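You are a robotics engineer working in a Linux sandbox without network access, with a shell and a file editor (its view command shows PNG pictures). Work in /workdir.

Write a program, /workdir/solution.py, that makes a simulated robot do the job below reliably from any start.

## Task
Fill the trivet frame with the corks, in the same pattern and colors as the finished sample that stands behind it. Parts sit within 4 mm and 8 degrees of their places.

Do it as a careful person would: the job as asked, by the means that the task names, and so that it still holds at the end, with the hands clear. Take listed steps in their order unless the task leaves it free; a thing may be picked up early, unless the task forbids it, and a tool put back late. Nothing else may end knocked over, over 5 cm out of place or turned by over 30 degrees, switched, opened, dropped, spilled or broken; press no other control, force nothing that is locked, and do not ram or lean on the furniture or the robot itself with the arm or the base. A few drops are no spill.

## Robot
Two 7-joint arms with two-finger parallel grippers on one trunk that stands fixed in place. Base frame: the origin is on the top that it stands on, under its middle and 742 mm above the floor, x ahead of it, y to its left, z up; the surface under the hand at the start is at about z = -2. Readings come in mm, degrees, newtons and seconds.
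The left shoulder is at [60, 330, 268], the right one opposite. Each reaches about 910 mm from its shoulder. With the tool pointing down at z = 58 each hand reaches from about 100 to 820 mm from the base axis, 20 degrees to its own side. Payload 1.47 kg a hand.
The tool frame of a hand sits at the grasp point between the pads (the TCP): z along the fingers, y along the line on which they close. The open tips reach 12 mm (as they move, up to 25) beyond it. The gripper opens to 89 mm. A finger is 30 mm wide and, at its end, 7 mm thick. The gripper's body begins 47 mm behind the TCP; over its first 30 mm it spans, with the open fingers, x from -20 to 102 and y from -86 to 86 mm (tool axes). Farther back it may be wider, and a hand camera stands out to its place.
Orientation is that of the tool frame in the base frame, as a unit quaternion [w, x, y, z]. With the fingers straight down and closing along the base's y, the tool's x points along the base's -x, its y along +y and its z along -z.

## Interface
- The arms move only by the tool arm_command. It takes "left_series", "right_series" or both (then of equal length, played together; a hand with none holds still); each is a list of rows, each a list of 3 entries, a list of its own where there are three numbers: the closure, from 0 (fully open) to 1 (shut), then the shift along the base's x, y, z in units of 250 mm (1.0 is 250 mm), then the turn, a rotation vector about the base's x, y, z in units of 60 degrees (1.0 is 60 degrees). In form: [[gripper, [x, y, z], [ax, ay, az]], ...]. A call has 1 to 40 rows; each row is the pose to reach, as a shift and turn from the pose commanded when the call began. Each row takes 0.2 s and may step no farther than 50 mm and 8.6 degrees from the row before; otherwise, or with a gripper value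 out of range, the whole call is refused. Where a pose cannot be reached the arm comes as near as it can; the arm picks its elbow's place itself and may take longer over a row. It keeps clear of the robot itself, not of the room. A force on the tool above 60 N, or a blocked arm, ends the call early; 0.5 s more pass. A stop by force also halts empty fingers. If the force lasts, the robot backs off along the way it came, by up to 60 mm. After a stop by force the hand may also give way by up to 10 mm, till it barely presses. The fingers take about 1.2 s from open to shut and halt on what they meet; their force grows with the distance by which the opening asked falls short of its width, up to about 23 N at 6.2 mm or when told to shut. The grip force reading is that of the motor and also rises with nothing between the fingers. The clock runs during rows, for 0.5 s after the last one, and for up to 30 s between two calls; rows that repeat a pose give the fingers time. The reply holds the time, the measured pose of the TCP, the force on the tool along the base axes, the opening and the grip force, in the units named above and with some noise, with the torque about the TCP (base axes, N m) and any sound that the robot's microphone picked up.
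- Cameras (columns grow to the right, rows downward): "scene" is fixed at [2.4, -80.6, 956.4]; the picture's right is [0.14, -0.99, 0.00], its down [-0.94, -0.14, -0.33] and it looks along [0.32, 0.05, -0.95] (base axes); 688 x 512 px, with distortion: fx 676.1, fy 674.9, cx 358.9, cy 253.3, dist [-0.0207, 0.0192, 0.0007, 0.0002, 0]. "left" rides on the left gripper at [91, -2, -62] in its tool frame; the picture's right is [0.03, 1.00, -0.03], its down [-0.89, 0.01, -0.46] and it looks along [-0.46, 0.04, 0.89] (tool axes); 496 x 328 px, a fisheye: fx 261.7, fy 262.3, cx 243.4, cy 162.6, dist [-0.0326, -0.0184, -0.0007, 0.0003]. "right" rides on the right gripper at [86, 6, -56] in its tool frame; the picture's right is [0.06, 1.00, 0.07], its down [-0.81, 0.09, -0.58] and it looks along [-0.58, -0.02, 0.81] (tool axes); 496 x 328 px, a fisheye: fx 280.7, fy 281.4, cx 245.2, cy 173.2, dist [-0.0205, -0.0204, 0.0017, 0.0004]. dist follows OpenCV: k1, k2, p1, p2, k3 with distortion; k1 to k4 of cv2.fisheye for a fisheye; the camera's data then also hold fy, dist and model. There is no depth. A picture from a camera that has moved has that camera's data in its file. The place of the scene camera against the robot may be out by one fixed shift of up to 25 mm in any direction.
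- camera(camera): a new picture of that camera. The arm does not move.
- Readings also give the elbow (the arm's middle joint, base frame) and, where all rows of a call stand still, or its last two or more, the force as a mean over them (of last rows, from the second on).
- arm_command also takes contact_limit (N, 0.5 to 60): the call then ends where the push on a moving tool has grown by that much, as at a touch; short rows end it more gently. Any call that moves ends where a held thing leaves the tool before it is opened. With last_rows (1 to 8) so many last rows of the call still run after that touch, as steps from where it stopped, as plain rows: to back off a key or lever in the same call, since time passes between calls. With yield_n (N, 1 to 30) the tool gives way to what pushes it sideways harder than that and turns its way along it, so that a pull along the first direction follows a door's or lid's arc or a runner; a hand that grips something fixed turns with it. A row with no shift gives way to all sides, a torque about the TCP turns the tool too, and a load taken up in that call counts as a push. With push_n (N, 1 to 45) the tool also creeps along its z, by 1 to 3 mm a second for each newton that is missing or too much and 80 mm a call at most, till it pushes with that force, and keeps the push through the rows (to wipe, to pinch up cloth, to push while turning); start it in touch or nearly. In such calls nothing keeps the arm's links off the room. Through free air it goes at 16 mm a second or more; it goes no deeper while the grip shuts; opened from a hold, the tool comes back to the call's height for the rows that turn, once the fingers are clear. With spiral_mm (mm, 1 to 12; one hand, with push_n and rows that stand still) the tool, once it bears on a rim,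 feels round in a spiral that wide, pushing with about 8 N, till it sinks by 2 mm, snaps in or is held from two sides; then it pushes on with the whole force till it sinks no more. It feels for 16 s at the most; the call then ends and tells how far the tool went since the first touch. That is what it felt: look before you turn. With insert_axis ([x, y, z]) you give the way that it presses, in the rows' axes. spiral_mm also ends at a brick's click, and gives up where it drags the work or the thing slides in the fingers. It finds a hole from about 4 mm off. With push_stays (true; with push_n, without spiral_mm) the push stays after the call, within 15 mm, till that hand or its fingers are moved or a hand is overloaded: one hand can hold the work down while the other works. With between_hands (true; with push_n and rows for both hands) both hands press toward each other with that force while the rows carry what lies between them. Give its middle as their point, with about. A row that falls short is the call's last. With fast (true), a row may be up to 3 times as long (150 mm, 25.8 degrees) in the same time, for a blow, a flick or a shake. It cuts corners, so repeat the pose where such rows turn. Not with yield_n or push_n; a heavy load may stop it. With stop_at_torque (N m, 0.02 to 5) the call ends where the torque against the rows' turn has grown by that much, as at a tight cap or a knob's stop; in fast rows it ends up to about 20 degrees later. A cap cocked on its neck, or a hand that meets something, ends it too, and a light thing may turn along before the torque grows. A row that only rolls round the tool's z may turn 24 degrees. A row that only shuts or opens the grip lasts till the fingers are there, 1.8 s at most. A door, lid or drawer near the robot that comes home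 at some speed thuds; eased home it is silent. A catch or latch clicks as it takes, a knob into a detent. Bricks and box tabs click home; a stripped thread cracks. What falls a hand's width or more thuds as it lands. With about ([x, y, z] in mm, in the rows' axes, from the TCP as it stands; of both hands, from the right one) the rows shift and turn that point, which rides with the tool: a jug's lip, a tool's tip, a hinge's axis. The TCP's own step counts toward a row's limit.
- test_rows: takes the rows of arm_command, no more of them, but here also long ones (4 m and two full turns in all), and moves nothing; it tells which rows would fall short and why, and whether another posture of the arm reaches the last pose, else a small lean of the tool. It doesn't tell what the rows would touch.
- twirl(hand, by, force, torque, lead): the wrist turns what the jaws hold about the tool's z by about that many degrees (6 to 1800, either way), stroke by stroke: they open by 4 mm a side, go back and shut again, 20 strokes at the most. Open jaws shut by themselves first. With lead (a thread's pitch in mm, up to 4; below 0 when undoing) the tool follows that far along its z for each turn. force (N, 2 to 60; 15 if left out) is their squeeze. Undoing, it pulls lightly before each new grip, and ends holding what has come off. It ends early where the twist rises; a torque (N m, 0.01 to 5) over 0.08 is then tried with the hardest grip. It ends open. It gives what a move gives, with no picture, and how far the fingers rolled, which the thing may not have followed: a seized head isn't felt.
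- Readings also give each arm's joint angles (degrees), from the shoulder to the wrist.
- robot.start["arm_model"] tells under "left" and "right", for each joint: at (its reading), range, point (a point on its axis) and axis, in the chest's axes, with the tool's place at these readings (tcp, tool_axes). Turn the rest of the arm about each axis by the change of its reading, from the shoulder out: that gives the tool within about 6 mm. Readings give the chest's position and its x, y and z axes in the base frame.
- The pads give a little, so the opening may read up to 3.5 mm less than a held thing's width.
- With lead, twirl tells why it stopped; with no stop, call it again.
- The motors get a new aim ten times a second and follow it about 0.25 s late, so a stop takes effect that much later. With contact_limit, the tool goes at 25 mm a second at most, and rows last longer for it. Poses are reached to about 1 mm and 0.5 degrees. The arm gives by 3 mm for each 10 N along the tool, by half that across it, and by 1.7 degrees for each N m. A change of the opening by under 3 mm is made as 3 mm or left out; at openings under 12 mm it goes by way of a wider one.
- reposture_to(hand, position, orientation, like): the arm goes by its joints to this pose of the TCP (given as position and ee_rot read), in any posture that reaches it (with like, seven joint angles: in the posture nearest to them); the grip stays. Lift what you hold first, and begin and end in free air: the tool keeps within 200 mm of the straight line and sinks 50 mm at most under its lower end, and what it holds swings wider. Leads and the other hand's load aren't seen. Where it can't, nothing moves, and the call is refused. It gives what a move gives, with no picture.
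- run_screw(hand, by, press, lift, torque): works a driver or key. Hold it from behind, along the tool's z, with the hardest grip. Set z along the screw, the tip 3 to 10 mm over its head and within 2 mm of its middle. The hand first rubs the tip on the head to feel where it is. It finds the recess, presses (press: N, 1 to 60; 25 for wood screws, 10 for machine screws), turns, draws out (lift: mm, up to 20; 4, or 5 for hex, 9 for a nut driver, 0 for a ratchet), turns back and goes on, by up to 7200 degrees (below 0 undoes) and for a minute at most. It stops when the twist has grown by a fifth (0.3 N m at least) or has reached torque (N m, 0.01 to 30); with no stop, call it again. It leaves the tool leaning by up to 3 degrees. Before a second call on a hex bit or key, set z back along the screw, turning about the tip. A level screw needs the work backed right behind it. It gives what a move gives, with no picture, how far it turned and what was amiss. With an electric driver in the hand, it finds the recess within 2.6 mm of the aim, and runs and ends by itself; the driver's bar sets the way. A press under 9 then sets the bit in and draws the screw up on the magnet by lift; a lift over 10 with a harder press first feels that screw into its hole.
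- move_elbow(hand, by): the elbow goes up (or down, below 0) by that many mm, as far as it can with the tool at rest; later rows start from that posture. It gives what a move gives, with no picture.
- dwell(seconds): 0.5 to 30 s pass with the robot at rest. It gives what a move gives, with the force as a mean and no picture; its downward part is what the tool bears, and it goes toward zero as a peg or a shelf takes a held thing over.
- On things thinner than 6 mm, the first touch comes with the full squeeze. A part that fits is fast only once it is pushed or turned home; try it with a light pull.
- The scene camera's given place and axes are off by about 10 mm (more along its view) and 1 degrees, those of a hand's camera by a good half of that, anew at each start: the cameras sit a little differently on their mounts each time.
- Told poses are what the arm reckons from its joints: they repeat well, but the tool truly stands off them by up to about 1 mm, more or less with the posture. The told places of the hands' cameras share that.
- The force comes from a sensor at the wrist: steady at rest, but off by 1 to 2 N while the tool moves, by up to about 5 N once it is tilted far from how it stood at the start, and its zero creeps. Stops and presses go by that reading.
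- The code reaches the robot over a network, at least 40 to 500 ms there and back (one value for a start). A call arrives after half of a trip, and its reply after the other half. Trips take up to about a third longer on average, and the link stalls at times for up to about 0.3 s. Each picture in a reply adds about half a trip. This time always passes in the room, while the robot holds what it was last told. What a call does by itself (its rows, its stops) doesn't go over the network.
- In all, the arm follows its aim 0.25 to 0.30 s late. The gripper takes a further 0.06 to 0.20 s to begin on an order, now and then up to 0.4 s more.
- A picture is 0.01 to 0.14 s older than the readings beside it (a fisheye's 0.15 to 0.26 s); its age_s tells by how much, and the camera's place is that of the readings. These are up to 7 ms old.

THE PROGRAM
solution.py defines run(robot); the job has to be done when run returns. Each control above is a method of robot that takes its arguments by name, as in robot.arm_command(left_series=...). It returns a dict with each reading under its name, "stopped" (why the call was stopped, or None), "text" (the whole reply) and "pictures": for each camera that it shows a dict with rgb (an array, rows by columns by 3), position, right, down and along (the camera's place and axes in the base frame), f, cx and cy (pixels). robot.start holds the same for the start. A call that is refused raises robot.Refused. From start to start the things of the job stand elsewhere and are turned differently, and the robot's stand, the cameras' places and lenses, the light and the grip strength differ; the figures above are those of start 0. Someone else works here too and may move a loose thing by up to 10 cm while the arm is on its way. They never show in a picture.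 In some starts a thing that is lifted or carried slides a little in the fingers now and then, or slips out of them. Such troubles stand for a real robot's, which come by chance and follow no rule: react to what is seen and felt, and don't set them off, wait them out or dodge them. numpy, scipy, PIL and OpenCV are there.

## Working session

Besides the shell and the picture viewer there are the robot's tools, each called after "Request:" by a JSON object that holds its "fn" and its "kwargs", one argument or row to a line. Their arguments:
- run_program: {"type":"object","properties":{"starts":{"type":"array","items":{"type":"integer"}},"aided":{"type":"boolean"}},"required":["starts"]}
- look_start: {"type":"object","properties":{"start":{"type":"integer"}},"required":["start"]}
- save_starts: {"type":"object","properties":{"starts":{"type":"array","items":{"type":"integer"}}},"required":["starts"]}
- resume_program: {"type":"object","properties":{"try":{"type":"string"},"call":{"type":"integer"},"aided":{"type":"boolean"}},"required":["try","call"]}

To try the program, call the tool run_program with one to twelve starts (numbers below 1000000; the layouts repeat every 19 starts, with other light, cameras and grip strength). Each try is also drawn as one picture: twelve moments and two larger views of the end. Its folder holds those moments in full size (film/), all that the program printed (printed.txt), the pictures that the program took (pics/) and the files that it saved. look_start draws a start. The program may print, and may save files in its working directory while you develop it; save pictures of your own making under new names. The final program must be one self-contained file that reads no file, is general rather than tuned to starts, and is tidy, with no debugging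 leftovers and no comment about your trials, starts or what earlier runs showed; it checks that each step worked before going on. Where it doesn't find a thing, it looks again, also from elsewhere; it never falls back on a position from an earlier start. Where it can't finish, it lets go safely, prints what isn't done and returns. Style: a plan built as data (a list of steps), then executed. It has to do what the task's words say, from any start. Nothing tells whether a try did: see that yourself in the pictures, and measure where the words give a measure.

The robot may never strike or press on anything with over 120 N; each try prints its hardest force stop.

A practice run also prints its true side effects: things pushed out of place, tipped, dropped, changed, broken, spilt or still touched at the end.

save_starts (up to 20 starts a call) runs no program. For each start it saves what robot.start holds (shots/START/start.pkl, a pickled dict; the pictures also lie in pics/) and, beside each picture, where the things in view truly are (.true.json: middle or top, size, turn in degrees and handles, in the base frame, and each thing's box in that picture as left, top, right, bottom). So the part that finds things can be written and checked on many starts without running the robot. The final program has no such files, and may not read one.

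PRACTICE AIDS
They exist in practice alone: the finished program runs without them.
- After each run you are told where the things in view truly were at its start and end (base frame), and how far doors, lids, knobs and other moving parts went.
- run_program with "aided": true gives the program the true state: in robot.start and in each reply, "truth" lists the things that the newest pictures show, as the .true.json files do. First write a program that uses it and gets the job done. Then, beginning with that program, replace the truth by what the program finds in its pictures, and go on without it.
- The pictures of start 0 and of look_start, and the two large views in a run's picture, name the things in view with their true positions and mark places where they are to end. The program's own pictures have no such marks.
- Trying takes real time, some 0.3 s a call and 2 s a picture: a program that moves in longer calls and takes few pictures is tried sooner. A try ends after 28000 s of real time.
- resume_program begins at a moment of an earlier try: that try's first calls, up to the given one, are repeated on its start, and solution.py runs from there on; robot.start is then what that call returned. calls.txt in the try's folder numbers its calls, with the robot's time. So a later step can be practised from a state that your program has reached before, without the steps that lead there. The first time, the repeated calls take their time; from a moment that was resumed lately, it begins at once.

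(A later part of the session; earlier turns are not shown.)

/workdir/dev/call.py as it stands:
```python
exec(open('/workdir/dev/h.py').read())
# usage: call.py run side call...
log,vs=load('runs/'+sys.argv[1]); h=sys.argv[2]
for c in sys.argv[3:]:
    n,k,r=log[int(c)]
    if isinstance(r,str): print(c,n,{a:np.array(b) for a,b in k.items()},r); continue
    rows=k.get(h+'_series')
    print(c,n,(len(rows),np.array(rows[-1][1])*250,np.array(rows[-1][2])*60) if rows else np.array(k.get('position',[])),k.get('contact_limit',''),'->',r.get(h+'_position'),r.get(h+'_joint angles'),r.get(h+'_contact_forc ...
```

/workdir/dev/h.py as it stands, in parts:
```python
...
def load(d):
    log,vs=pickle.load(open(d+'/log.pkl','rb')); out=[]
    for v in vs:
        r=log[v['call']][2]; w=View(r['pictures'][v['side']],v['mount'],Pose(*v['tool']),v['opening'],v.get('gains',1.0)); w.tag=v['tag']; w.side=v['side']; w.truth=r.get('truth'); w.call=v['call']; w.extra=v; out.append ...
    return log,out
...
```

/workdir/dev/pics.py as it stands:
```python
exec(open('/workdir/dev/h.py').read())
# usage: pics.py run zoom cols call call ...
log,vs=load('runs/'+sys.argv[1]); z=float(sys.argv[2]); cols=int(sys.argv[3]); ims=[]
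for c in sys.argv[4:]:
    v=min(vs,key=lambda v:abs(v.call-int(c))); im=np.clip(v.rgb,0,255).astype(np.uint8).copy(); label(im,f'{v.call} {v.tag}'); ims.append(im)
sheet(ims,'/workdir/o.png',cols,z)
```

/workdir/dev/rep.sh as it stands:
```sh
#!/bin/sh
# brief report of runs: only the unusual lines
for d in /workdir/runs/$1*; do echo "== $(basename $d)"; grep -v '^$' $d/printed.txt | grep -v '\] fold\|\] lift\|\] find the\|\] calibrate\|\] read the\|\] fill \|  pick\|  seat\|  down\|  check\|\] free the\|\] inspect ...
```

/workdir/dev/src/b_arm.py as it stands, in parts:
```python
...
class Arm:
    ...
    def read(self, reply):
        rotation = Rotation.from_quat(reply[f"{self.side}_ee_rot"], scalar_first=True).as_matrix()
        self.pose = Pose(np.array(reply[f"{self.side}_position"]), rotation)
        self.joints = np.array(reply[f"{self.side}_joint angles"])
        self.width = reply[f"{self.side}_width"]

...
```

Request:
{"fn": "run_program", "kwargs": {
  "starts": [217,212,219,209,211,214,210,215]
}}

```text
start 217: the program ran to its end; ended at 930 s after 473 calls; force stops 0; side effects: none; picture: runs/020_start217/film.png
truly, at the start (base frame, mm): trivet frame middle [274.0, 149.0, 7.0], turned -110.0 degrees; plain cork middle [444.0, 312.0, 14.0], turned 71.0 degrees; plain cork middle [463.0, 367.0, 14.0], turned -108.0 degrees; stained cork middle [443.0, -170.0, 14.0], turned 67.0 degrees; stained cork middle [470.0, -103.0, 14.0], turned 69.0 degrees; plain cork middle [446.0, 225.0, 6.0], turned 68.0 degrees; plain cork middle [414.0, 390.0, 14.0], turned 75.0 degrees; stained cork middle [393.0, -148.0, 14.0], turned 69.0 degrees; stained cork middle [419.0, -83.0, 14.0], turned 69.0 degrees; plain cork middle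 [345.0, 350.0, 14.0], turned 71.0 degrees; plain cork middle [366.0, 415.0, 14.0], turned 71.0 degrees; stained cork middle [342.0, -128.0, 14.0], turned 69.0 degrees; stained cork middle [367.0, -63.0, 14.0], turned 69.0 degrees; plain cork middle [292.0, 364.0, 14.0], turned 71.0 degrees; plain cork middle [315.0, 432.0, 14.0], turned 71.0 degrees; stained cork middle [290.0, -108.0, 14.0], turned 68.0 degrees
truly, at the end (base frame, mm): trivet frame middle [274.0, 149.0, 7.0], turned -110.0 degrees; plain cork middle [342.0, 172.0, 17.0], turned 70.0 degrees; plain cork middle [321.0, 180.0, 17.0], turned 70.0 degrees; stained cork middle [312.0, 125.0, 17.0], turned -20.0 degrees; stained cork middle [321.0, 144.0, 18.0], turned 160.0 degrees; plain cork middle [282.0, 146.0, 17.0], turned 70.0 degrees; plain cork middle [205.0, 126.0, 18.0], turned 70.0 degrees; stained cork middle [228.0, 155.0, 18.0], turned 160.0 degrees; stained cork middle [293.0, 202.0, 18.0], turned -20.0 degrees; plain cork middle [237.0, 212.0, 17.0], turned 72.0 degrees; plain cork middle [263.0, 153.0, 17.0], turned 70.0 degrees; stained cork middle [254.0, 97.0, 17.0], turned -20.0 degrees; stained cork middle [285.0, 183.0, 17.0], turned -20.0 degrees; plain cork middle [257.0, 204.0, 18.0], turned 70.0 degrees; plain cork middle [226.0, 119.0, 17.0], turned 70.0 degrees; stained cork middle [261.0, 117.0, 18.0], turned 160.0 degrees

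start 212: the program ran to its end; ended at 1034 s after 427 calls; force stops 0; side effects: none; picture: runs/020_start212/film.png
truly, at the start (base frame, mm): trivet frame middle [282.0, -29.0, 11.0], turned 119.0 degrees; plain cork middle [330.0, 213.0, 17.0], turned 106.0 degrees; plain cork middle [311.0, 280.0, 17.0], turned -73.0 degrees; stained cork middle [479.0, -239.0, 17.0], turned 121.0 degrees; stained cork middle [436.0, -168.0, 17.0], turned 118.0 degrees; plain cork middle [278.0, 198.0, 17.0], turned 106.0 degrees; plain cork middle [257.0, 273.0, 17.0], turned 106.0 degrees; stained cork middle [435.0, -271.0, 17.0], turned 121.0 degrees; stained cork middle [390.0, -196.0, 17.0], turned 121.0 degrees; plain cork middle [226.0, 184.0, 17.0], turned 106.0 degrees; plain cork middle [205.0, 259.0, 17.0], turned 106.0 degrees; stained cork middle [385.0, -295.0, 17.0], turned 121.0 degrees; stained cork middle [343.0, -224.0, 17.0], turned 121.0 degrees; plain cork middle [154.0, 244.0, 17.0], turned -76.0 degrees; stained cork middle [327.0, -306.0, 18.0], turned 127.0 degrees; stained cork middle [297.0, -254.0, 17.0], turned 120.0 degrees
truly, at the end (base frame, mm): trivet frame middle [282.0, -29.0, 11.0], turned 119.0 degrees; plain cork middle [271.0, -91.0, 22.0], turned 120.0 degrees; plain cork middle [204.0, -16.0, 22.0], turned 119.0 degrees; stained cork middle [251.0, 24.0, 22.0], turned -151.0 degrees; stained cork middle [244.0, -63.0, 22.0], turned -151.0 degrees; plain cork middle [252.0, -102.0, 22.0], turned 120.0 degrees; plain cork middle [271.0, -35.0, 22.0], turned 119.0 degrees; stained cork middle [263.0, 5.0, 22.0], turned -151.0 degrees; stained cork middle [312.0, -82.0, 22.0], turned -150.0 degrees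; plain cork middle [223.0, -5.0, 22.0], turned 119.0 degrees; plain cork middle [290.0, 33.0, 22.0], turned 119.0 degrees; stained cork middle [301.0, -62.0, 22.0], turned -151.0 degrees; stained cork middle [233.0, -43.0, 22.0], turned -151.0 degrees; plain cork middle [291.0, -24.0, 22.0], turned -61.0 degrees; plain cork middle [310.0, 44.0, 22.0], turned -61.0 degrees; stained cork middle [332.0, -15.0, 22.0], turned -151.0 degrees

start 219: the program ran to its end; ended at 926 s after 447 calls; force stops 0; side effects: none; picture: runs/020_start219/film.png
truly, at the start (base frame, mm): trivet frame middle [312.0, 114.0, 6.0], turned -96.0 degrees; plain cork middle [529.0, 312.0, 13.0], turned 83.0 degrees; plain cork middle [537.0, 382.0, 13.0], turned 83.0 degrees; stained cork middle [425.0, -171.0, 16.0], turned 165.0 degrees; stained cork middle [426.0, -110.0, 13.0], turned 82.0 degrees; plain cork middle [476.0, 326.0, 13.0], turned 85.0 degrees; plain cork middle [483.0, 389.0, 13.0], turned 83.0 degrees; stained cork middle [361.0, -179.0, 13.0], turned 82.0 degrees; stained cork middle [372.0, -102.0, 13.0], turned 82.0 degrees; plain cork middle [450.0, 140.0, 5.0], turned 94.0 degrees; plain cork middle [429.0, 395.0, 13.0], turned 83.0 degrees; stained cork middle [306.0, -172.0, 13.0], turned 82.0 degrees; stained cork middle [317.0, -95.0, 13.0], turned -98.0 degrees; plain cork middle [366.0, 330.0, 13.0], turned 84.0 degrees; plain cork middle [375.0, 401.0, 13.0], turned 83.0 degrees; stained cork middle [252.0, -164.0, 13.0], turned 82.0 degrees
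truly, at the end (base frame, mm): trivet frame middle [312.0, 114.0, 6.0], turned -96.0 degrees; plain cork middle [345.0, 61.0, 17.0], turned 83.0 degrees; plain cork middle [368.0, 58.0, 17.0], turned 84.0 degrees; stained cork middle [363.0, 119.0, 17.0], turned 174.0 degrees; stained cork middle [319.0, 175.0, 17.0], turned 174.0 degrees; plain cork middle [377.0, 157.0, 17.0], turned 85.0 degrees; plain cork middle [355.0, 159.0, 17.0], turned 85.0 degrees; stained cork middle [360.0, 97.0, 17.0], turned -6.0 degrees; stained cork middle [261.0, 109.0, 17.0], turned -6.0 degrees; plain cork middle [323.0, 113.0, 17.0], turned 84.0 degrees; plain cork middle [270.0, 69.0, 17.0], turned 84.0 degrees; stained cork middle [308.0, 77.0, 17.0], turned -6.0 degrees; stained cork middle [316.0, 153.0, 17.0], turned 174.0 degrees; plain cork middle [281.0, 168.0, 17.0], turned 84.0 degrees; plain cork middle [246.0, 72.0, 17.0], turned 83.0 degrees; stained cork middle [305.0, 55.0, 17.0], turned -7.0 degrees

start 209: the program ran to its end; ended at 825 s after 399 calls; force stops 0; side effects: none; picture: runs/020_start209/film.png
truly, at the start (base frame, mm): trivet frame middle [339.0, 68.0, 10.0], turned -99.0 degrees; plain cork middle [442.0, 274.0, 17.0], turned 91.0 degrees; plain cork middle [439.0, 350.0, 17.0], turned 92.0 degrees; stained cork middle [394.0, -246.0, 17.0], turned 92.0 degrees; stained cork middle [387.0, -164.0, 17.0], turned 94.0 degrees; plain cork middle [393.0, 266.0, 17.0], turned 92.0 degrees; plain cork middle [390.0, 349.0, 17.0], turned 92.0 degrees; stained cork middle [342.0, -250.0, 17.0], turned 94.0 degrees; stained cork middle [336.0, -177.0, 17.0], turned 92.0 degrees; plain cork middle [343.0, 265.0, 17.0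], turned 92.0 degrees; plain cork middle [340.0, 347.0, 17.0], turned 92.0 degrees; stained cork middle [290.0, -256.0, 17.0], turned 96.0 degrees; stained cork middle [284.0, -172.0, 17.0], turned 94.0 degrees; plain cork middle [293.0, 263.0, 17.0], turned 92.0 degrees; plain cork middle [290.0, 345.0, 17.0], turned 92.0 degrees; stained cork middle [238.0, -258.0, 17.0], turned 93.0 degrees
truly, at the end (base frame, mm): trivet frame middle [339.0, 68.0, 10.0], turned -99.0 degrees; plain cork middle [382.0, 110.0, 21.0], turned 81.0 degrees; plain cork middle [405.0, 107.0, 21.0], turned 81.0 degrees; stained cork middle [331.0, 11.0, 21.0], turned 171.0 degrees; stained cork middle [291.0, 65.0, 21.0], turned 171.0 degrees; plain cork middle [296.0, 27.0, 21.0], turned 81.0 degrees; plain cork middle [273.0, 30.0, 21.0], turned 82.0 degrees; stained cork middle [334.0, 32.0, 21.0], turned -9.0 degrees; stained cork middle [347.0, 126.0, 21.0], turned 172.0 degrees; plain cork middle [390.0, 12.0, 21.0], turned -99.0 degrees; plain cork middle [368.0, 16.0, 21.0], turned 82.0 degrees; stained cork middle [385.0, 51.0, 21.0], turned 171.0 degrees; stained cork middle [293.0, 87.0, 21.0], turned 171.0 degrees; plain cork middle [287.0, 124.0, 21.0], turned 81.0 degrees; plain cork middle [308.0, 121.0, 21.0], turned 81.0 degrees; stained cork middle [388.0, 73.0, 21.0], turned -9.0 degrees

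start 211: the program ran to its end; ended at 2229 s after 726 calls; force stops 0; side effects: none; picture: runs/020_start211/film.png
truly, at the start (base frame, mm): trivet frame middle [331.0, 94.0, 2.0], turned -50.0 degrees; plain cork middle [392.0, 289.0, 10.0], turned 81.0 degrees; plain cork middle [405.0, 374.0, 10.0], turned 81.0 degrees; stained cork middle [439.0, -187.0, 9.0], turned 98.0 degrees; stained cork middle [429.0, -119.0, 9.0], turned 95.0 degrees; plain cork middle [338.0, 306.0, 10.0], turned 78.0 degrees; plain cork middle [350.0, 383.0, 10.0], turned 81.0 degrees; stained cork middle [383.0, -195.0, 9.0], turned 98.0 degrees; stained cork middle [373.0, -123.0, 9.0], turned 98.0 degrees; plain cork middle [283.0, 315.0, 10.0], turned 81.0 degrees; plain cork middle [295.0, 391.0, 10.0], turned 81.0 degrees; stained cork middle [328.0, -203.0, 9.0], turned 98.0 degrees; stained cork middle [318.0, -131.0, 9.0], turned 98.0 degrees; plain cork middle [228.0, 323.0, 10.0], turned 81.0 degrees; plain cork middle [240.0, 400.0, 10.0], turned 81.0 degrees; stained cork middle [273.0, -211.0, 9.0], turned -86.0 degrees
truly, at the end (base frame, mm): trivet frame middle [331.0, 94.0, 2.0], turned -50.0 degrees; plain cork middle [328.0, 155.0, 13.0], turned 130.0 degrees; plain cork middle [596.0, 250.0, 2.0], turned 85.0 degrees; stained cork middle [354.0, 66.0, 13.0], turned -140.0 degrees; stained cork middle [360.0, 134.0, 13.0], turned -140.0 degrees; plain cork middle [272.0, 108.0, 13.0], turned 130.0 degrees; plain cork middle [345.0, 170.0, 13.0], turned 130.0 degrees; stained cork middle [375.0, 116.0, 13.0], turned 41.0 degrees; stained cork middle [307.0, 123.0, 13.0], turned 41.0 degrees; plain cork middle [322.0, 87.0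, 13.0], turned 132.0 degrees; plain cork middle [254.0, 93.0, 13.0], turned 130.0 degrees; stained cork middle [301.0, 55.0, 13.0], turned 41.0 degrees; stained cork middle [292.0, 139.0, 13.0], turned 40.0 degrees; plain cork middle [339.0, 102.0, 13.0], turned 130.0 degrees; plain cork middle [333.0, 33.0, 13.0], turned 130.0 degrees; stained cork middle [369.0, 49.0, 13.0], turned -140.0 degrees

start 214: the program ran to its end; ended at 1514 s after 672 calls; force stops 0; side effects: none; picture: runs/020_start214/film.png
truly, at the start (base frame, mm): trivet frame middle [263.0, 133.0, 7.0], turned -105.0 degrees; plain cork middle [389.0, 265.0, 15.0], turned 79.0 degrees; plain cork middle [403.0, 339.0, 15.0], turned 79.0 degrees; stained cork middle [355.0, -230.0, 14.0], turned 85.0 degrees; stained cork middle [362.0, -164.0, 14.0], turned -95.0 degrees; plain cork middle [335.0, 275.0, 15.0], turned 79.0 degrees; plain cork middle [349.0, 350.0, 15.0], turned 79.0 degrees; stained cork middle [300.0, -225.0, 14.0], turned 85.0 degrees; stained cork middle [306.0, -156.0, 14.0], turned 85.0 degrees; plain cork middle [280.0, 286.0, 15.0], turned 79.0 degrees; plain cork middle [295.0, 360.0, 15.0], turned 79.0 degrees; stained cork middle [245.0, -221.0, 14.0], turned 85.0 degrees; stained cork middle [251.0, -151.0, 14.0], turned 85.0 degrees; plain cork middle [226.0, 297.0, 15.0], turned 79.0 degrees; plain cork middle [241.0, 371.0, 15.0], turned 79.0 degrees; stained cork middle [183.0, -231.0, 17.0], turned -151.0 degrees
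truly, at the end (base frame, mm): trivet frame middle [263.0, 133.0, 7.0], turned -105.0 degrees; plain cork middle [192.0, 101.0, 18.0], turned -104.0 degrees; plain cork middle [333.0, 164.0, 18.0], turned 75.0 degrees; stained cork middle [247.0, 75.0, 18.0], turned -16.0 degrees; stained cork middle [218.0, 157.0, 18.0], turned 166.0 degrees; plain cork middle [240.0, 189.0, 18.0], turned 75.0 degrees; plain cork middle [252.0, 136.0, 18.0], turned 75.0 degrees; stained cork middle [308.0, 109.0, 18.0], turned -16.0 degrees; stained cork middle [313.0, 132.0, 18.0], turned -15.0 degrees; plain cork middle [217.0, 196.0, 18.0], turned 76.0 degrees; plain cork middle [213.0, 95.0, 18.0], turned -105.0 degrees; stained cork middle [279.0, 190.0, 18.0], turned 165.0 degrees; stained cork middle [273.0, 168.0, 18.0], turned -15.0 degrees; plain cork middle [312.0, 171.0, 18.0], turned 75.0 degrees; plain cork middle [274.0, 130.0, 18.0], turned 75.0 degrees; stained cork middle [254.0, 97.0, 18.0], turned -15.0 degrees

start 210: the program ran to its end; ended at 897 s after 412 calls; force stops 0; side effects: none; picture: runs/020_start210/film.png
truly, at the start (base frame, mm): trivet frame middle [351.0, 196.0, 5.0], turned -77.0 degrees; plain cork middle [475.0, 402.0, 12.0], turned 98.0 degrees; plain cork middle [464.0, 482.0, 12.0], turned 98.0 degrees; stained cork middle [482.0, -100.0, 12.0], turned 113.0 degrees; stained cork middle [450.0, -24.0, 12.0], turned 113.0 degrees; plain cork middle [420.0, 391.0, 12.0], turned 95.0 degrees; plain cork middle [409.0, 474.0, 12.0], turned 98.0 degrees; stained cork middle [440.0, -126.0, 15.0], turned -134.0 degrees; stained cork middle [394.0, -27.0, 15.0], turned -160.0 degrees; plain cork middle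 [365.0, 387.0, 12.0], turned 98.0 degrees; plain cork middle [356.0, 455.0, 12.0], turned 99.0 degrees; stained cork middle [388.0, -140.0, 12.0], turned 113.0 degrees; stained cork middle [356.0, -65.0, 12.0], turned 113.0 degrees; plain cork middle [309.0, 380.0, 12.0], turned -83.0 degrees; plain cork middle [297.0, 470.0, 12.0], turned 95.0 degrees; stained cork middle [341.0, -160.0, 12.0], turned 113.0 degrees
truly, at the end (base frame, mm): trivet frame middle [351.0, 196.0, 5.0], turned -77.0 degrees; plain cork middle [377.0, 252.0, 15.0], turned 104.0 degrees; plain cork middle [398.0, 257.0, 15.0], turned 103.0 degrees; stained cork middle [360.0, 160.0, 15.0], turned -167.0 degrees; stained cork middle [306.0, 174.0, 16.0], turned -167.0 degrees; plain cork middle [304.0, 134.0, 15.0], turned 103.0 degrees; plain cork middle [325.0, 140.0, 15.0], turned 103.0 degrees; stained cork middle [396.0, 217.0, 15.0], turned -166.0 degrees; stained cork middle [301.0, 195.0, 16.0], turned -167.0 degrees; plain cork middle [304.0, 234.0, 15.0], turned 103.0 degrees; plain cork middle [398.0, 157.0, 15.0], turned 104.0 degrees; stained cork middle [364.0, 138.0, 15.0], turned -167.0 degrees; stained cork middle [342.0, 231.0, 16.0], turned -166.0 degrees; plain cork middle [282.0, 229.0, 15.0], turned -76.0 degrees; plain cork middle [340.0, 193.0, 15.0], turned 103.0 degrees; stained cork middle [400.0, 196.0, 15.0], turned -166.0 degrees

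start 215: the program ran to its end; ended at 774 s after 394 calls; force stops 0; side effects: none; picture: runs/020_start215/film.png
truly, at the start (base frame, mm): trivet frame middle [244.0, 3.0, 5.0], turned -112.0 degrees; plain cork middle [395.0, 182.0, 12.0], turned 74.0 degrees; plain cork middle [418.0, 260.0, 12.0], turned 74.0 degrees; stained cork middle [463.0, -295.0, 4.0], turned 78.0 degrees; stained cork middle [341.0, -175.0, 12.0], turned 86.0 degrees; plain cork middle [343.0, 197.0, 12.0], turned 74.0 degrees; plain cork middle [366.0, 275.0, 12.0], turned 74.0 degrees; stained cork middle [286.0, -255.0, 12.0], turned 86.0 degrees; stained cork middle [291.0, -179.0, 12.0], turned 86.0 degrees; plain cork middle [291.0, 212.0, 12.0], turned 74.0 degrees; plain cork middle [314.0, 290.0, 12.0], turned 74.0 degrees; stained cork middle [238.0, -252.0, 12.0], turned 86.0 degrees; stained cork middle [243.0, -176.0, 12.0], turned 86.0 degrees; plain cork middle [247.0, 211.0, 14.0], turned 65.0 degrees; plain cork middle [263.0, 306.0, 12.0], turned 74.0 degrees; stained cork middle [189.0, -249.0, 12.0], turned 86.0 degrees
truly, at the end (base frame, mm): trivet frame middle [244.0, 3.0, 5.0], turned -112.0 degrees; plain cork middle [280.0, -64.0, 16.0], turned 68.0 degrees; plain cork middle [317.0, 26.0, 16.0], turned 68.0 degrees; stained cork middle [292.0, -4.0, 16.0], turned -23.0 degrees; stained cork middle [195.0, 11.0, 16.0], turned 159.0 degrees; plain cork middle [171.0, -20.0, 16.0], turned 68.0 degrees; plain cork middle [192.0, -29.0, 16.0], turned 68.0 degrees; stained cork middle [203.0, 31.0, 16.0], turned 159.0 degrees; stained cork middle [231.0, -31.0, 16.0], turned 158.0 degrees; plain cork middle [228.0, 61.0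, 16.0], turned 68.0 degrees; plain cork middle [206.0, 70.0, 16.0], turned 68.0 degrees; stained cork middle [266.0, 58.0, 16.0], turned 158.0 degrees; stained cork middle [222.0, -51.0, 16.0], turned 158.0 degrees; plain cork middle [260.0, -55.0, 16.0], turned 68.0 degrees; plain cork middle [233.0, 7.0, 16.0], turned 68.0 degrees; stained cork middle [284.0, -26.0, 16.0], turned 158.0 degrees
```

```bash
cd /workdir; sh dev/rep.sh 020 150 34 | grep -v "boards\|cpu"
```

```text
== 020_start209
[79]     corks Counter({(False, True): 10, (True, True): 8})
[84]   the fingers met something on their way down
[90]     inspect 0 weakest [] strays [] 0.94
[109]   # elbow right [131.0, -62.9, 379.0]
[110]   # elbow right [134.0, -60.0, 369.0]
[111]   # elbow right [133.1, -60.2, 369.1]
[189]   # elbow right [200.0, -90.9, 377.8]
[190]   # elbow right [199.0, -91.1, 378.0]
[398]     inspect 18 weakest [6.6 6.5 5.9] strays [] 0.92
[399] Done: the frame is filled like the sample.
== 020_start210
[94]     corks Counter({(False, True): 9, (True, True): 8, (False, False): 1})
[143]     not as expected [354.7 454.7  10.7] 6.2
[175]     not as expected [247.8 394.7   8.3] 6.2
[194]   the fingers met something on their way down
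[200]     inspect 6 weakest [8.4 8.1 7.4] strays [] 0.93
[203]   the left arm cannot go straight there
[208]     inspect 6 weakest [8.2 7.9 7.6] strays [] 0.89
[211]     not as expected [243.2 397.7   4.6] 8.2
[247]     not as expected [363.  490.7   8.1] 5.3
[404]   #REFUSED reposture_to it found no way there; nothing moved
[404] the right arm: it found no way there; nothing moved
[411]     inspect 18 weakest [8.1 7.9 7.7] strays [] 0.93
[412] Done: the frame is filled like the sample.
== 020_start211
[71]     corks Counter({(False, True): 10, (True, True): 8})
[131]   the cork is not seen to lie in its slot
[135]     inspect 4 weakest [9.5 7.5 7.2] strays [] 0.92
[173]   # reposture_to ['stopped (left hand): the held thing left the tool']
[173]   the left arm was stopped on its way
[178]     inspect 6 weakest [9.2 7.7 7.3] strays [] 0.94
[217]   #REFUSED reposture_to it found no way there; nothing moved
[217]   the left arm: it found no way there; nothing moved
[230]     inspect 8 weakest [8.  7.8 7.5] strays [] 0.94
[273]     corks Counter({(True, True): 8, (False, True): 1})
[277]   the left arm was stopped on its way
[278]   the left arm fell short of its aim
[279] the left arm fell short of its aim
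[286]     inspect 9 weakest [8.1 7.6 6.7] strays [] 0.89
[290]   the left arm was stopped on its way
[291]   the left arm fell short of its aim
[292] the left arm fell short of its aim
[299]     inspect 9 weakest [7.9 7.3 6.7] strays [] 0.89
[303]   the left arm was stopped on its way
[304]   the left arm fell short of its aim
[305] the left arm fell short of its aim
[312]     inspect 9 weakest [7.9 7.6 6.7] strays [] 0.92
[327]   the cork is not seen to lie in its slot
[331]     inspect 9 weakest [7.8 7.6 7.4] strays [(([-0.8, 40.5, 11.4]), ([ 1.,  0., -0.]), 7.6)] 0.88
[335]     roll left True [ 0.5 -0.3 -0.3] [ 5.3 -4.  -1.5]
[337]       end [  6.7  -1.7 -15.7]
[343]     inspect 9 weakest [7.8 7.7 7.3] strays [(([-0.7, 42.6, 11.3]), ([ 1., -0., -0.]), 7.8)] 0.93
[347]     roll left True [ 0.6 -0.7 -0.6] [ 8.  -7.2 -1.2]
[349]       end [ 10.7  -1.6 -14.6]
[355]     inspect 10 weakest [8.  7.6 7.3] strays [] 0.93
[385]   the cork is not seen to lie in its slot
[389]     inspect 11 weakest [7.8 7.8 7.4] strays [(([-48.9,  -3.7,  11.4]), ([ 1., -0., -0.]), 9.1)] 0.89
== 020_start212
[87]     corks Counter({(False, True): 10, (True, True): 8, (False, False): 1})
[166]     not as expected [118.9 156.6  17.7] 6.2
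[202]     not as expected [ 444.5 -206.4   27.7] 5.8
[257]     not as expected [102.4 229.2  18.6] 9.0
[392]     not as expected [ 297.3 -253.6   17.4] 6.2
[426]     inspect 18 weakest [7.  6.8 6.2] strays [] 0.83
[427] Done: the frame is filled like the sample.
== 020_start214
[73]     corks Counter({(False, True): 10, (True, True): 8})
[237]   the left arm has no clear way there
[242]     inspect 9 weakest [8.4 7.7 6.4] strays [] 0.95
[251]   #REFUSED reposture_to it found no way there; nothing moved
[251]   the left arm: it found no way there; nothing moved
[262]     inspect 8 weakest [9.5 8.1 8. ] strays [] 0.94
[279]   something is in the way over the slot
[292]     inspect 9 weakest [8.1 7.6 6.9] strays [] 0.91
[300]   # arm_command ['stopped in row 21 (left hand): the held thing left the tool']
[300]   the left arm was stopped on its way
[305]     inspect 8 weakest [9.  8.  7.6] strays [(([60.4,  0.4, 11.3]), ([-0.,  1., -0.]), 9.0)] 0.9
[309]   the fingers met something on their way down
[315]     inspect 9 weakest [7.8 7.7 7.4] strays [(([60.9,  0.6, 11.7]), ([-0.,  1.,  0.]), 9.2)] 0.92
[319]     roll left True [-0.3  0.   0.1] [-22.    4.8   0. ]
[321]       end [ 22.3  -1.7 -14.2]
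[327]     inspect 9 weakest [8.2 7.6 6.9] strays [(([49.7,  0.4, 11.8]), ([0., 1., 0.]), 9.2)] 0.91
[344]     inspect 8 weakest [9.1 7.9 7.7] strays [] 0.95
[360]   something is in the way over the slot
[372]     inspect 8 weakest [9.1 7.8 7.7] strays [] 0.89
[380]   # arm_command ['stopped in row 18 (left hand): the held thing left the tool']
[380]   the left arm was stopped on its way
[385]     inspect 8 weakest [8.  7.3 7.3] strays [(([  0.6, -46.5,  15.4]), ([0.9, 0.3, 0.2]), 8.0), (([ 53.6, -49. ,  11.1]), ([ 0.,  1., -0.]), 9.9)
[389]     roll left True [-0.  -0.3 -2.6] [-2.5 -4.7  0. ]
[391]       end [  4.5   3.2 -16.3]
[397]     inspect 7 weakest [8.2 7.  5.1] strays [(([  0.5, -47.9,  15.3]), ([0.9, 0.4, 0.2]), 8.2), (([ 53.5, -49. ,  11.4]), ([ 0.,  1., -0.]), 9.9)
[401]     roll left True [-0.3 -0.1 -2.6] [-1.5 -1.9  0. ]
[403]       end [  1.3   1.6 -16.2]
[409]     inspect 8 weakest [8.1 7.3 7.2] strays [(([  0.8, -47.8,  14.9]), ([0.9, 0.4, 0.2]), 8.3), (([ 53.5, -49.1,  11.2]), ([ 0.,  1., -0.]), 10.0
[413]     roll left True [-0.3  0.  -2.5] [-2.1 -2.1  0. ]
[415]       end [  1.6   2.9 -16.2]
[421]     inspect 8 weakest [7.9 7.7 7.2] strays [(([  0.7, -48.2,  15.1]), ([0.9, 0.5, 0.2]), 8.4), (([ 53.3, -49.1,  11.4]), ([ 0.1,  1. , -0. ]), 9
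[438]     inspect 8 weakest [7.8 7.3 7.2] strays [(([ 53.5, -49.1,  11.3]), ([ 0.,  1., -0.]), 9.5)] 0.93
[442]     roll left True [-0.1 -0.5 -0.6] [12.5 -3.2 -0.8]
== 020_start215
[75]     corks Counter({(False, True): 10, (True, True): 8})
[252]   the cork is not seen to lie in its slot
[256]     inspect 10 weakest [8.6 8.1 7.5] strays [(([  0.2, -48.3,  10.9]), ([-1.,  0.,  0.]), 8.1)] 0.9
[260]     roll left True [ 0.5 -0.4 -0.1] [ -8.  -19.3  -0.4]
[262]       end [ 21.3   0.5 -13.8]
[268]     inspect 10 weakest [8.3 8.2 8.1] strays [(([  0.6, -47.9,  10.6]), ([-1.,  0., -0.]), 8.3)] 0.94
[272]     roll left True [-0.   0.4 -0.4] [ 6.6 20.3  0.2]
[274]       end [ 21.8  -1.7 -13.8]
[280]     inspect 11 weakest [8.7 8.4 7.7] strays [] 0.81
[393]     inspect 18 weakest [8.8 8.7 7.7] strays [] 0.75
[394] Done: the frame is filled like the sample.
== 020_start217
[101]     corks Counter({(True, True): 8, (False, True): 7, (False, False): 2})
[328]   the cork is not seen to lie in its slot
[332]     inspect 10 weakest [7.  6.7 6. ] strays [(([-45.1,  -0.9,  10.3]), ([-1., -0., -0.]), 7.1)] 0.69
[336]     roll right True [ 0.5  0.3 -0.7] [ -7.3 -17.   -0.3]
[338]       end [-18.3  -0.7 -13.5]
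[344]     inspect 11 weakest [6.7 6.6 6.5] strays [] 0.71
[472]     inspect 18 weakest [6.4 6.1 6. ] strays [] 0.54
[473] Done: the frame is filled like the sample.
== 020_start219
[75]     corks Counter({(False, True): 10, (True, True): 8})
[147]   # reposture_to ['stopped (left hand): the held thing left the tool']
[147]   the left arm was stopped on its way
[152]     inspect 4 weakest [8.5 7.6 7.2] strays [(([14.7, 55. , 16.9]), ([0.6, 0.8, 0.3]), 8.5)] 0.85
[169]     inspect 4 weakest [8.3 7.5 6.5] strays [] 0.96
[271]   # arm_command ['heard: thud', 'stopped in row 10 (left hand): the held thing left the tool']
[271]   the left arm was stopped on its way
[276]     inspect 9 weakest [7.8 7.4 7. ] strays [] 0.92
[298]     corks Counter({(True, True): 8, (False, True): 1})
[378]   the cork is not seen to lie in its slot
[382]     inspect 14 weakest [7.6 7.4 7.3] strays [] 0.89
[446]     inspect 18 weakest [7.2 7.1 7. ] strays [] 0.9
[447] Done: the frame is filled like the sample.
```

```bash
cd /workdir && export OMP_NUM_THREADS=1 OPENBLAS_NUM_THREADS=1; python dev/call.py 020_start211 left 172 173 216 217 275 276 277 278 279 280 | sed 's/array//g' | cut -c1-330; python dev/pics.py 020_start211 1 3 236 239 250 260 270 273; python - <<'E'
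import pickle
log,vs=pickle.load(open('/workdir/runs/020_start211/log.pkl','rb'))
print(log[277][2]['stopped']); print(vs[-1]['state']['sample'][:2]); print([c for c in [v for v in vs if v['call']>277][0]['state']['loose'] if not c[3]])
E
```

```text
172 arm_command (5, ([-6.2 ,  0.82, 35.45]), ([ 0., -0., -0.]))  -> [393.3, 375.6, 72.3] [-4.4, -12.7, -4.2, 163.8, 5.6, 19.3, -21.2] [0.5, -0.3, 0.2] 43.9 []
173 reposture_to [315.83  19.31  70.32]  -> [408.7, 216.1, 73.4] [16.7, -5.1, 2.3, 153.4, -6.1, 27.2, 36.8] [0.5, 1.2, 0.1] 35.6 ['stopped (left hand): the held thing left the tool; the commanded pose is now the measured one']
216 arm_command (6, ([22.82, -3.85, 27.58]), ([-0.,  0.,  0.]))  -> [213.4, 325.4, 58.4] [-69.6, -21.8, 79.0, 157.1, 16.8, 69.9, 159.0] [1.0, -0.2, 0.7] 43.9 []
217 reposture_to {'hand': ('left', dtype='<U4'), 'position': ([389.14,  81.21,  70.51]), 'orientation': ([ 0.  , -0.34,  0.94,  0.  ]), 'like': ([  37.07,    5.09,   -0.  ,  140.29,    0.01,   34.62, -102.99])} it found no way there; nothing moved
275 arm_command (12, ([  0.  ,   0.  , 230.09]), ([0., 0., 0.]))  -> [489.0, 216.9, 351.6] [12.5, -18.8, 1.9, 120.3, 0.8, 63.6, 135.2] [0.4, -0.6, 0.4] 33.5 []
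276 reposture_to [481.1  243.6  351.47]  -> [481.0, 242.8, 351.7] [4.4, -9.7, -3.1, 109.0, 19.4, 82.6, 83.1] [1.0, -0.6, 0.3] 33.5 []
277 arm_command (22, ([ 115.91,   31.06, -280.  ]), ([0., 0., 0.])) 4.5 -> [597.2, 273.8, 103.6] [2.4, 23.5, -3.6, 108.1, 26.5, 53.7, 66.8] [0.9, -1.0, 0.6] 33.5 ["l changed by as much as was asked; the commanded pose now lies on the row's line, as far along as the tool got"]
278 arm_command (1, ([0., 0., 0.]), ([0., 0., 0.]))  -> [585.3, 270.1, 95.5] [2.5, 22.8, -3.2, 110.7, 27.0, 52.6, 65.8] [-22.6, -4.3, -2.0] 82.4 []
279 arm_command (21, ([-101.42,  -27.18,  280.  ]), ([0., 0., 0.]))  -> [495.1, 247.2, 383.8] [3.7, -6.4, -3.4, 100.4, 19.5, 87.9, 83.7] [1.0, -0.7, 0.6] 88.9 []
280 arm_command (1, ([-14.49,  -3.88,   0.  ]), ([0., 0., 0.]))  -> [481.2, 243.0, 383.8] [3.9, -9.1, -3.0, 103.2, 19.5, 87.6, 84.3] [0.6, -0.7, 0.3] 88.9 []
stopped in row 21 (left hand): the force on the tool changed by as much as was asked; the commanded pose now lies on the row's line, as far along as the tool got
(array([541.51890657, 118.47914505, 111.45470089]), np.float64(9.0))
[(array([594.62688574, 249.4702354 ,   1.94862556]), array([ 0.09438063,  0.99550784, -0.00751244]), np.float64(0.9734676635721693), False, 8.298046702021162)]
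```

View /workdir/o.png

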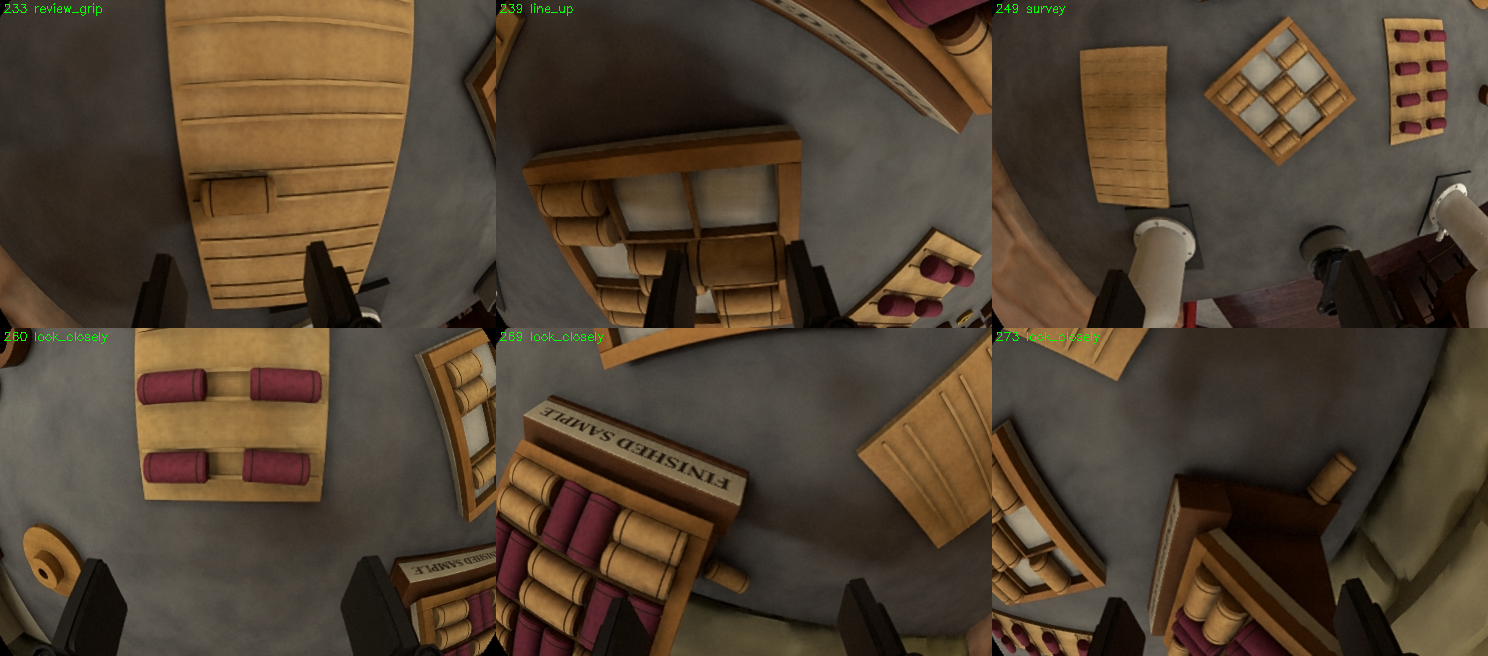

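```bash
cd /workdir && export OMP_NUM_THREADS=1 OPENBLAS_NUM_THREADS=1; cat > /tmp/t12.py <<'E'
import glob,re,pickle,numpy as np
np.set_printoptions(precision=1,suppress=True,linewidth=200)
for d in sorted(glob.glob('runs/0*')):
    L=open(d+'/printed.txt').read().split('\n'); p=None; sl=[]; n=0
    for l in L:
        m=re.search(r'pick .*(True|False) \[(.*)\]',l)
        if m: p=np.array(m[2].split(),float); n+=1
        m=re.search(r'^\[(\d+)\].*seat .* held \[(.*?)\]',l)
        if m and p is not None:
            h=np.array(m[2].split(),float)
            if np.linalg.norm(h-p)>2.6: sl.append(np.round(h-p,1).tolist())
            p=h
    log,vs=pickle.load(open(d+'/log.pkl','rb')); dr=[]
    for i,(nm,k,r) in enumerate(log):
        if isinstance(r,dict) and 'left the tool' in str(r.get('stopped')):
            h='left' if 'left_series' in k or k.get('hand')=='left' else 'right'
            j=i
            while not(isinstance(log[j][2],dict) and len(log[j][1].get(h+'_series',[]))==1 and log[j][2][h+'_gripper_force']>8): j-=1
            dr.append((nm[:3],round(r['t']-log[j][2]['t'],1),round(np.linalg.norm(np.subtract(r[h+'_position'],log[j][2][h+'_position']))),round(log[j][2][h+'_gripper_force'])))
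    if sl or dr: print(d[5:],n,'slides',sl,'drops',dr)
E
python /tmp/t12.py
```

```text
Traceback (most recent call last):
  File "/tmp/t12.py", line 4, in <module>
    L=open(d+'/printed.txt').read().split('\n'); p=None; sl=[]; n=0
      ~~~~^^^^^^^^^^^^^^^^^^
FileNotFoundError: [Errno 2] No such file or directory: 'runs/002_start9/printed.txt'
```

```bash
cd /workdir && export OMP_NUM_THREADS=1 OPENBLAS_NUM_THREADS=1; sed -i "s#runs/0\*#runs/0[12]*#" /tmp/t12.py; cp /tmp/t12.py dev/slips.py; python /tmp/t12.py
```

```text
010_start0 26 slides [[0.5, 1.0, 2.8]] drops [('arm', 5.6, 336, 23), ('arm', 1.8, 32, 23), ('arm', 4.7, 178, 23), ('arm', 3.1, 112, 23)]
011_start10 18 slides [[0.1, 0.3, 3.2], [-0.5, 0.1, 2.8]] drops []
014_start73 22 slides [] drops [('arm', 5.4, 189, 20)]
014_start74 19 slides [[-0.2, -0.0, 3.3]] drops [('arm', 4.7, 185, 22)]
014_start79 21 slides [] drops [('arm', 4.4, 241, 27)]
015_start109 21 slides [] drops [('arm', 3.9, 101, 22)]
015_start113 18 slides [[0.4, -0.6, 3.1]] drops [('arm', 9.8, 276, 22), ('arm', 5.6, 163, 22)]
018_start216 21 slides [] drops [('arm', 3.6, 120, 23)]
019_start216 10 slides [] drops [('arm', 9.0, 472, 25)]
020_start211 19 slides [[0.5, 0.2, 3.5]] drops [('rep', 4.1, 162, 20)]
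020_start214 30 slides [[0.5, 0.0, 2.7]] drops [('arm', 7.0, 184, 22), ('arm', 5.8, 272, 22)]
020_start219 21 slides [[1.2, -0.4, 2.9]] drops [('rep', 3.8, 237, 18), ('arm', 4.4, 123, 19)]
```

```bash
cd /workdir && cat > /tmp/t13.py <<'E'
import glob,re,pickle,numpy as np
np.set_printoptions(precision=1,suppress=True,linewidth=250)
H=[]
for d in sorted(glob.glob('runs/0[12]*')):
    T=open(d+'/printed.txt').read(); L=T.split('\n'); p=None; sl=[]
    for l in L:
        m=re.search(r'pick .*(True|False) \[(.*)\]',l)
        if m: p=np.array(m[2].split(),float)
        m=re.search(r'^\[(\d+)\].*seat .* held \[(.*?)\]',l)
        if m and p is not None: sl.append(np.array(m[2].split(),float)[2]-p[2]); p=None
    H+=map(float,re.findall(r'down True height (\S+)',T))
    if len(sl)>8: print(d[5:],T.count('left the tool'),'med',round(np.median(sl),1),np.sort(sl)[:2]-np.median(sl),np.sort(sl)[-5:]-np.median(sl))
print(np.histogram(H,np.arange(-1,12))[0])
E
python /tmp/t13.py
```

```text
010_start0 4 med 0.1 [-0.9 -0.7] [0.5 0.5 1.1 1.3 2.7]
010_start10 0 med 0.7 [-1.2 -0.8] [0.  0.1 0.3 0.4 0.5]
011_start0 0 med 0.1 [-0.8 -0.8] [0.4 0.5 0.7 0.8 1.9]
011_start10 0 med 0.3 [-0.8 -0.6] [0.4 0.4 0.4 0.4 2.4]
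012_start59 0 med -0.1 [-1.9 -1.1] [0.8 0.9 1.1 1.1 1.2]
012_start60 0 med -0.2 [-0.3 -0.1] [0.  0.1 0.4 0.7 1. ]
012_start61 0 med 0.3 [-1.1 -0.8] [0.2 0.4 0.4 0.8 0.9]
012_start68 0 med 0.3 [-1.3 -0.8] [0.3 0.5 0.6 0.7 1.1]
014_start69 0 med 0.1 [-0.9 -0.4] [0.4 0.6 0.6 1.1 1.4]
014_start70 0 med 0.6 [-0.9 -0.6] [0.1 0.2 0.4 0.6 1.1]
014_start72 0 med 0.3 [-1.  -0.8] [0.7 0.8 0.8 1.  1.3]
014_start73 1 med -0.0 [-0.7 -0.5] [0.3 0.3 0.7 0.8 1.3]
014_start74 1 med 0.0 [-1.1 -1. ] [0.5 1.2 1.6 1.7 3.3]
014_start79 1 med 0.5 [-1.4 -0.6] [0.3 0.3 0.4 0.6 0.7]
015_start100 0 med 0.0 [-1.6 -0.8] [0.5 0.7 0.8 0.8 0.9]
015_start101 0 med 0.3 [-0.8 -0.7] [0.5 0.7 0.7 0.7 0.8]
015_start102 0 med 0.2 [-0.9 -0.7] [0.1 0.2 0.2 0.3 0.4]
015_start103 0 med 0.5 [-1.3 -1.1] [0.4 0.4 0.7 0.7 0.8]
015_start104 0 med 0.6 [-0.9 -0.8] [0.3 0.4 0.6 0.6 0.8]
015_start109 1 med 0.2 [-0.9 -0.9] [0.4 0.5 0.6 0.7 0.7]
015_start113 2 med 0.6 [-1.4 -0.7] [0.2 0.2 0.5 0.5 2.5]
015_start96 0 med 0.0 [-1.  -0.7] [0.5 0.6 0.6 0.9 1. ]
018_start203 0 med 0.8 [-1.5 -0.9] [0.5 0.6 0.6 1.1 1.1]
018_start213 0 med 0.2 [-1.4 -0.9] [0.1 0.1 0.1 0.3 0.3]
018_start216 1 med 0.2 [-1.2 -0.8] [0.2 0.4 0.5 0.5 0.8]
018_start237 0 med -0.1 [-1.  -0.8] [0.2 0.2 0.2 0.3 0.8]
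019_start216 1 med -0.2 [-0.4 -0.2] [0.  0.8 1.  1.3 2.2]
020_start209 0 med 0.5 [-1.3 -1.1] [0.2 0.2 0.6 0.6 0.9]
020_start210 0 med 0.6 [-1.2 -1. ] [0.5 0.5 0.5 0.8 1. ]
020_start211 1 med 0.3 [-0.9 -0.7] [0.7 0.8 0.9 1.2 3.2]
020_start212 0 med 0.0 [-1.1 -0.5] [0.6 0.6 0.7 0.7 1.8]
020_start214 2 med 0.5 [-1.4 -0.8] [0.2 0.6 0.6 0.8 2.2]
020_start215 0 med 0.1 [-0.8 -0.6] [0.4 0.4 0.4 0.4 0.8]
020_start217 0 med -0.1 [-1.3 -1.1] [0.5 0.6 1.  1.7 2. ]
020_start219 2 med 0.3 [-1.2 -1.2] [0.3 0.5 0.5 0.5 2.5]
[  4 127  47  43  41 111  77  29   8   2   0   0]
```

```bash
cd /workdir && export OMP_NUM_THREADS=1 OPENBLAS_NUM_THREADS=1
grep -v '^$' runs/020_start214/printed.txt | sed 's/array//g' | awk -F'[][]' '$2>=225 && $2<=372' | grep -v "free the\|inspect the" | cut -c1-190 | head -48; python dev/pics.py 020_start214 1 3 242 260 262 270 342 352
```

```text
[229]     seat ((1, -1), -1) held [-4.7 -0.2 27.7] 9.8 frame [262.9 132.7   7.5] -14.5 0.81 off [-0.4 -0.7 29.7] z [ 0.  0. -1.]
[231]       down True height 0.8 off [0.1 0.  0.5]
[235]       check [-0.2 -0.3  0.7] 0.5 11.6 0.88
[235] fill plain slot B of cell (1, -1)
[237]   the left arm has no clear way there
[242]     inspect 9 weakest [8.4 7.7 6.4] strays [] 0.95
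[242] fill plain slot B of cell (1, -1)
[245]     pick left [198.  394.9  15.4] 10.3 z [-0.3  0.1 -0.9] False [ 0. -0. 22.] 34
[251]   #REFUSED reposture_to it found no way there; nothing moved
[251]   the left arm: it found no way there; nothing moved
[262]     inspect 8 weakest [9.5 8.1 8. ] strays [] 0.94
[262] fill plain slot B of cell (1, 1)
[265]     pick left [349.5 350.5  15.5] 11.3 z [ 0.  0. -1.] True [ 0.   0.  27.5] 57
[272]     seat ((1, 1), 1) held [-0.1  0.8 28. ] 9.7 frame [263.5 132.4   7.5] -14.6 0.86 off [-3.7 -0.1 30.2] z [-0.1  0.  -1. ]
[273]       down False height 22.0 off [-1.8 -0.3 19.7]
[275]     seat ((1, 1), 1) held [-0.2  0.3 28. ] 9.7 frame [263.5 132.2   7.4] -14.6 0.83 off [-3.7 -0.2 29.8] z [-0.1  0.  -1. ]
[276]       down False height 22.0 off [-2.1 -0.2 19.6]
[278]     seat ((1, 1), 1) held [ 0.   0.3 27.6] 9.6 frame [263.5 132.3   7.5] -14.6 0.86 off [-3.9 -0.2 29.1] z [-0.1  0.  -1. ]
[279]       down False height 22.6 off [-2.1 -0.5 19.7]
[279]   something is in the way over the slot
[292]     inspect 9 weakest [8.1 7.6 6.9] strays [] 0.91
[292] fill plain slot B of cell (1, -1)
[295]     pick left [335.  276.1  15.4] 10.3 z [ 0.  0. -1.] True [ 0.   0.  27.5] 57
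[300]   # arm_command ['stopped in row 21 (left hand): the held thing left the tool; the commanded pose is now the measured one']
[300]   the left arm was stopped on its way
[305]     inspect 8 weakest [9.  8.  7.6] strays [(([60.4,  0.4, 11.3]), ([-0.,  1., -0.]), 9.0)] 0.9
[305] put a stray cork right
[307]     pick left [321.9 117.7  18.7] 9.0 z [ 0.  0. -1.] True [ 5.   0.  27.5] 57
[309]   the fingers met something on their way down
[315]     inspect 9 weakest [7.8 7.7 7.4] strays [(([60.9,  0.6, 11.7]), ([-0.,  1.,  0.]), 9.2)] 0.92
[315] put a stray cork right
[319]     roll left True [-0.3  0.   0.1] [-22.    4.8   0. ]
[321]       end [ 22.3  -1.7 -14.2]
[327]     inspect 9 weakest [8.2 7.6 6.9] strays [(([49.7,  0.4, 11.8]), ([0., 1., 0.]), 9.2)] 0.91
[327] put a stray cork right
[329]     pick left [311.5 120.4  19. ] 9.2 z [ 0.  0. -1.] False [ 0.  0. 22.] 28
[344]     inspect 8 weakest [9.1 7.9 7.7] strays [] 0.95
[344] fill plain slot B of cell (1, 1)
[347]     pick left [334.7 275.3  15.2] 10.9 z [ 0.  0. -1.] True [ 0.   0.  27.5] 57
[353]     seat ((1, 1), 1) held [-0.   0.7 26.6] 9.1 frame [263.4 132.    7.5] -14.6 0.85 off [-3.3  0.  29.1] z [ 0.1 -0.  -1. ]
[354]       down False height 23.4 off [-2.3 -0.3 15.9]
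[356]     seat ((1, 1), 1) held [-0.1  0.2 27.8] 9.2 frame [263.2 132.    7.6] -14.6 0.84 off [-3.5 -0.  29.4] z [ 0.1 -0.  -1. ]
[357]       down False height 22.0 off [-2.2  0.1 15.5]
[359]     seat ((1, 1), 1) held [-0.5  0.6 27.9] 9.5 frame [263.2 132.    7.4] -14.6 0.85 off [-3.7 -0.6 30.3] z [ 0.1 -0.  -1. ]
[360]       down False height 22.0 off [-2.4 -1.2 15.6]
[360]   something is in the way over the slot
[372]     inspect 8 weakest [9.1 7.8 7.7] strays [] 0.89
[372] fill stained slot A of cell (-1, 0)
```

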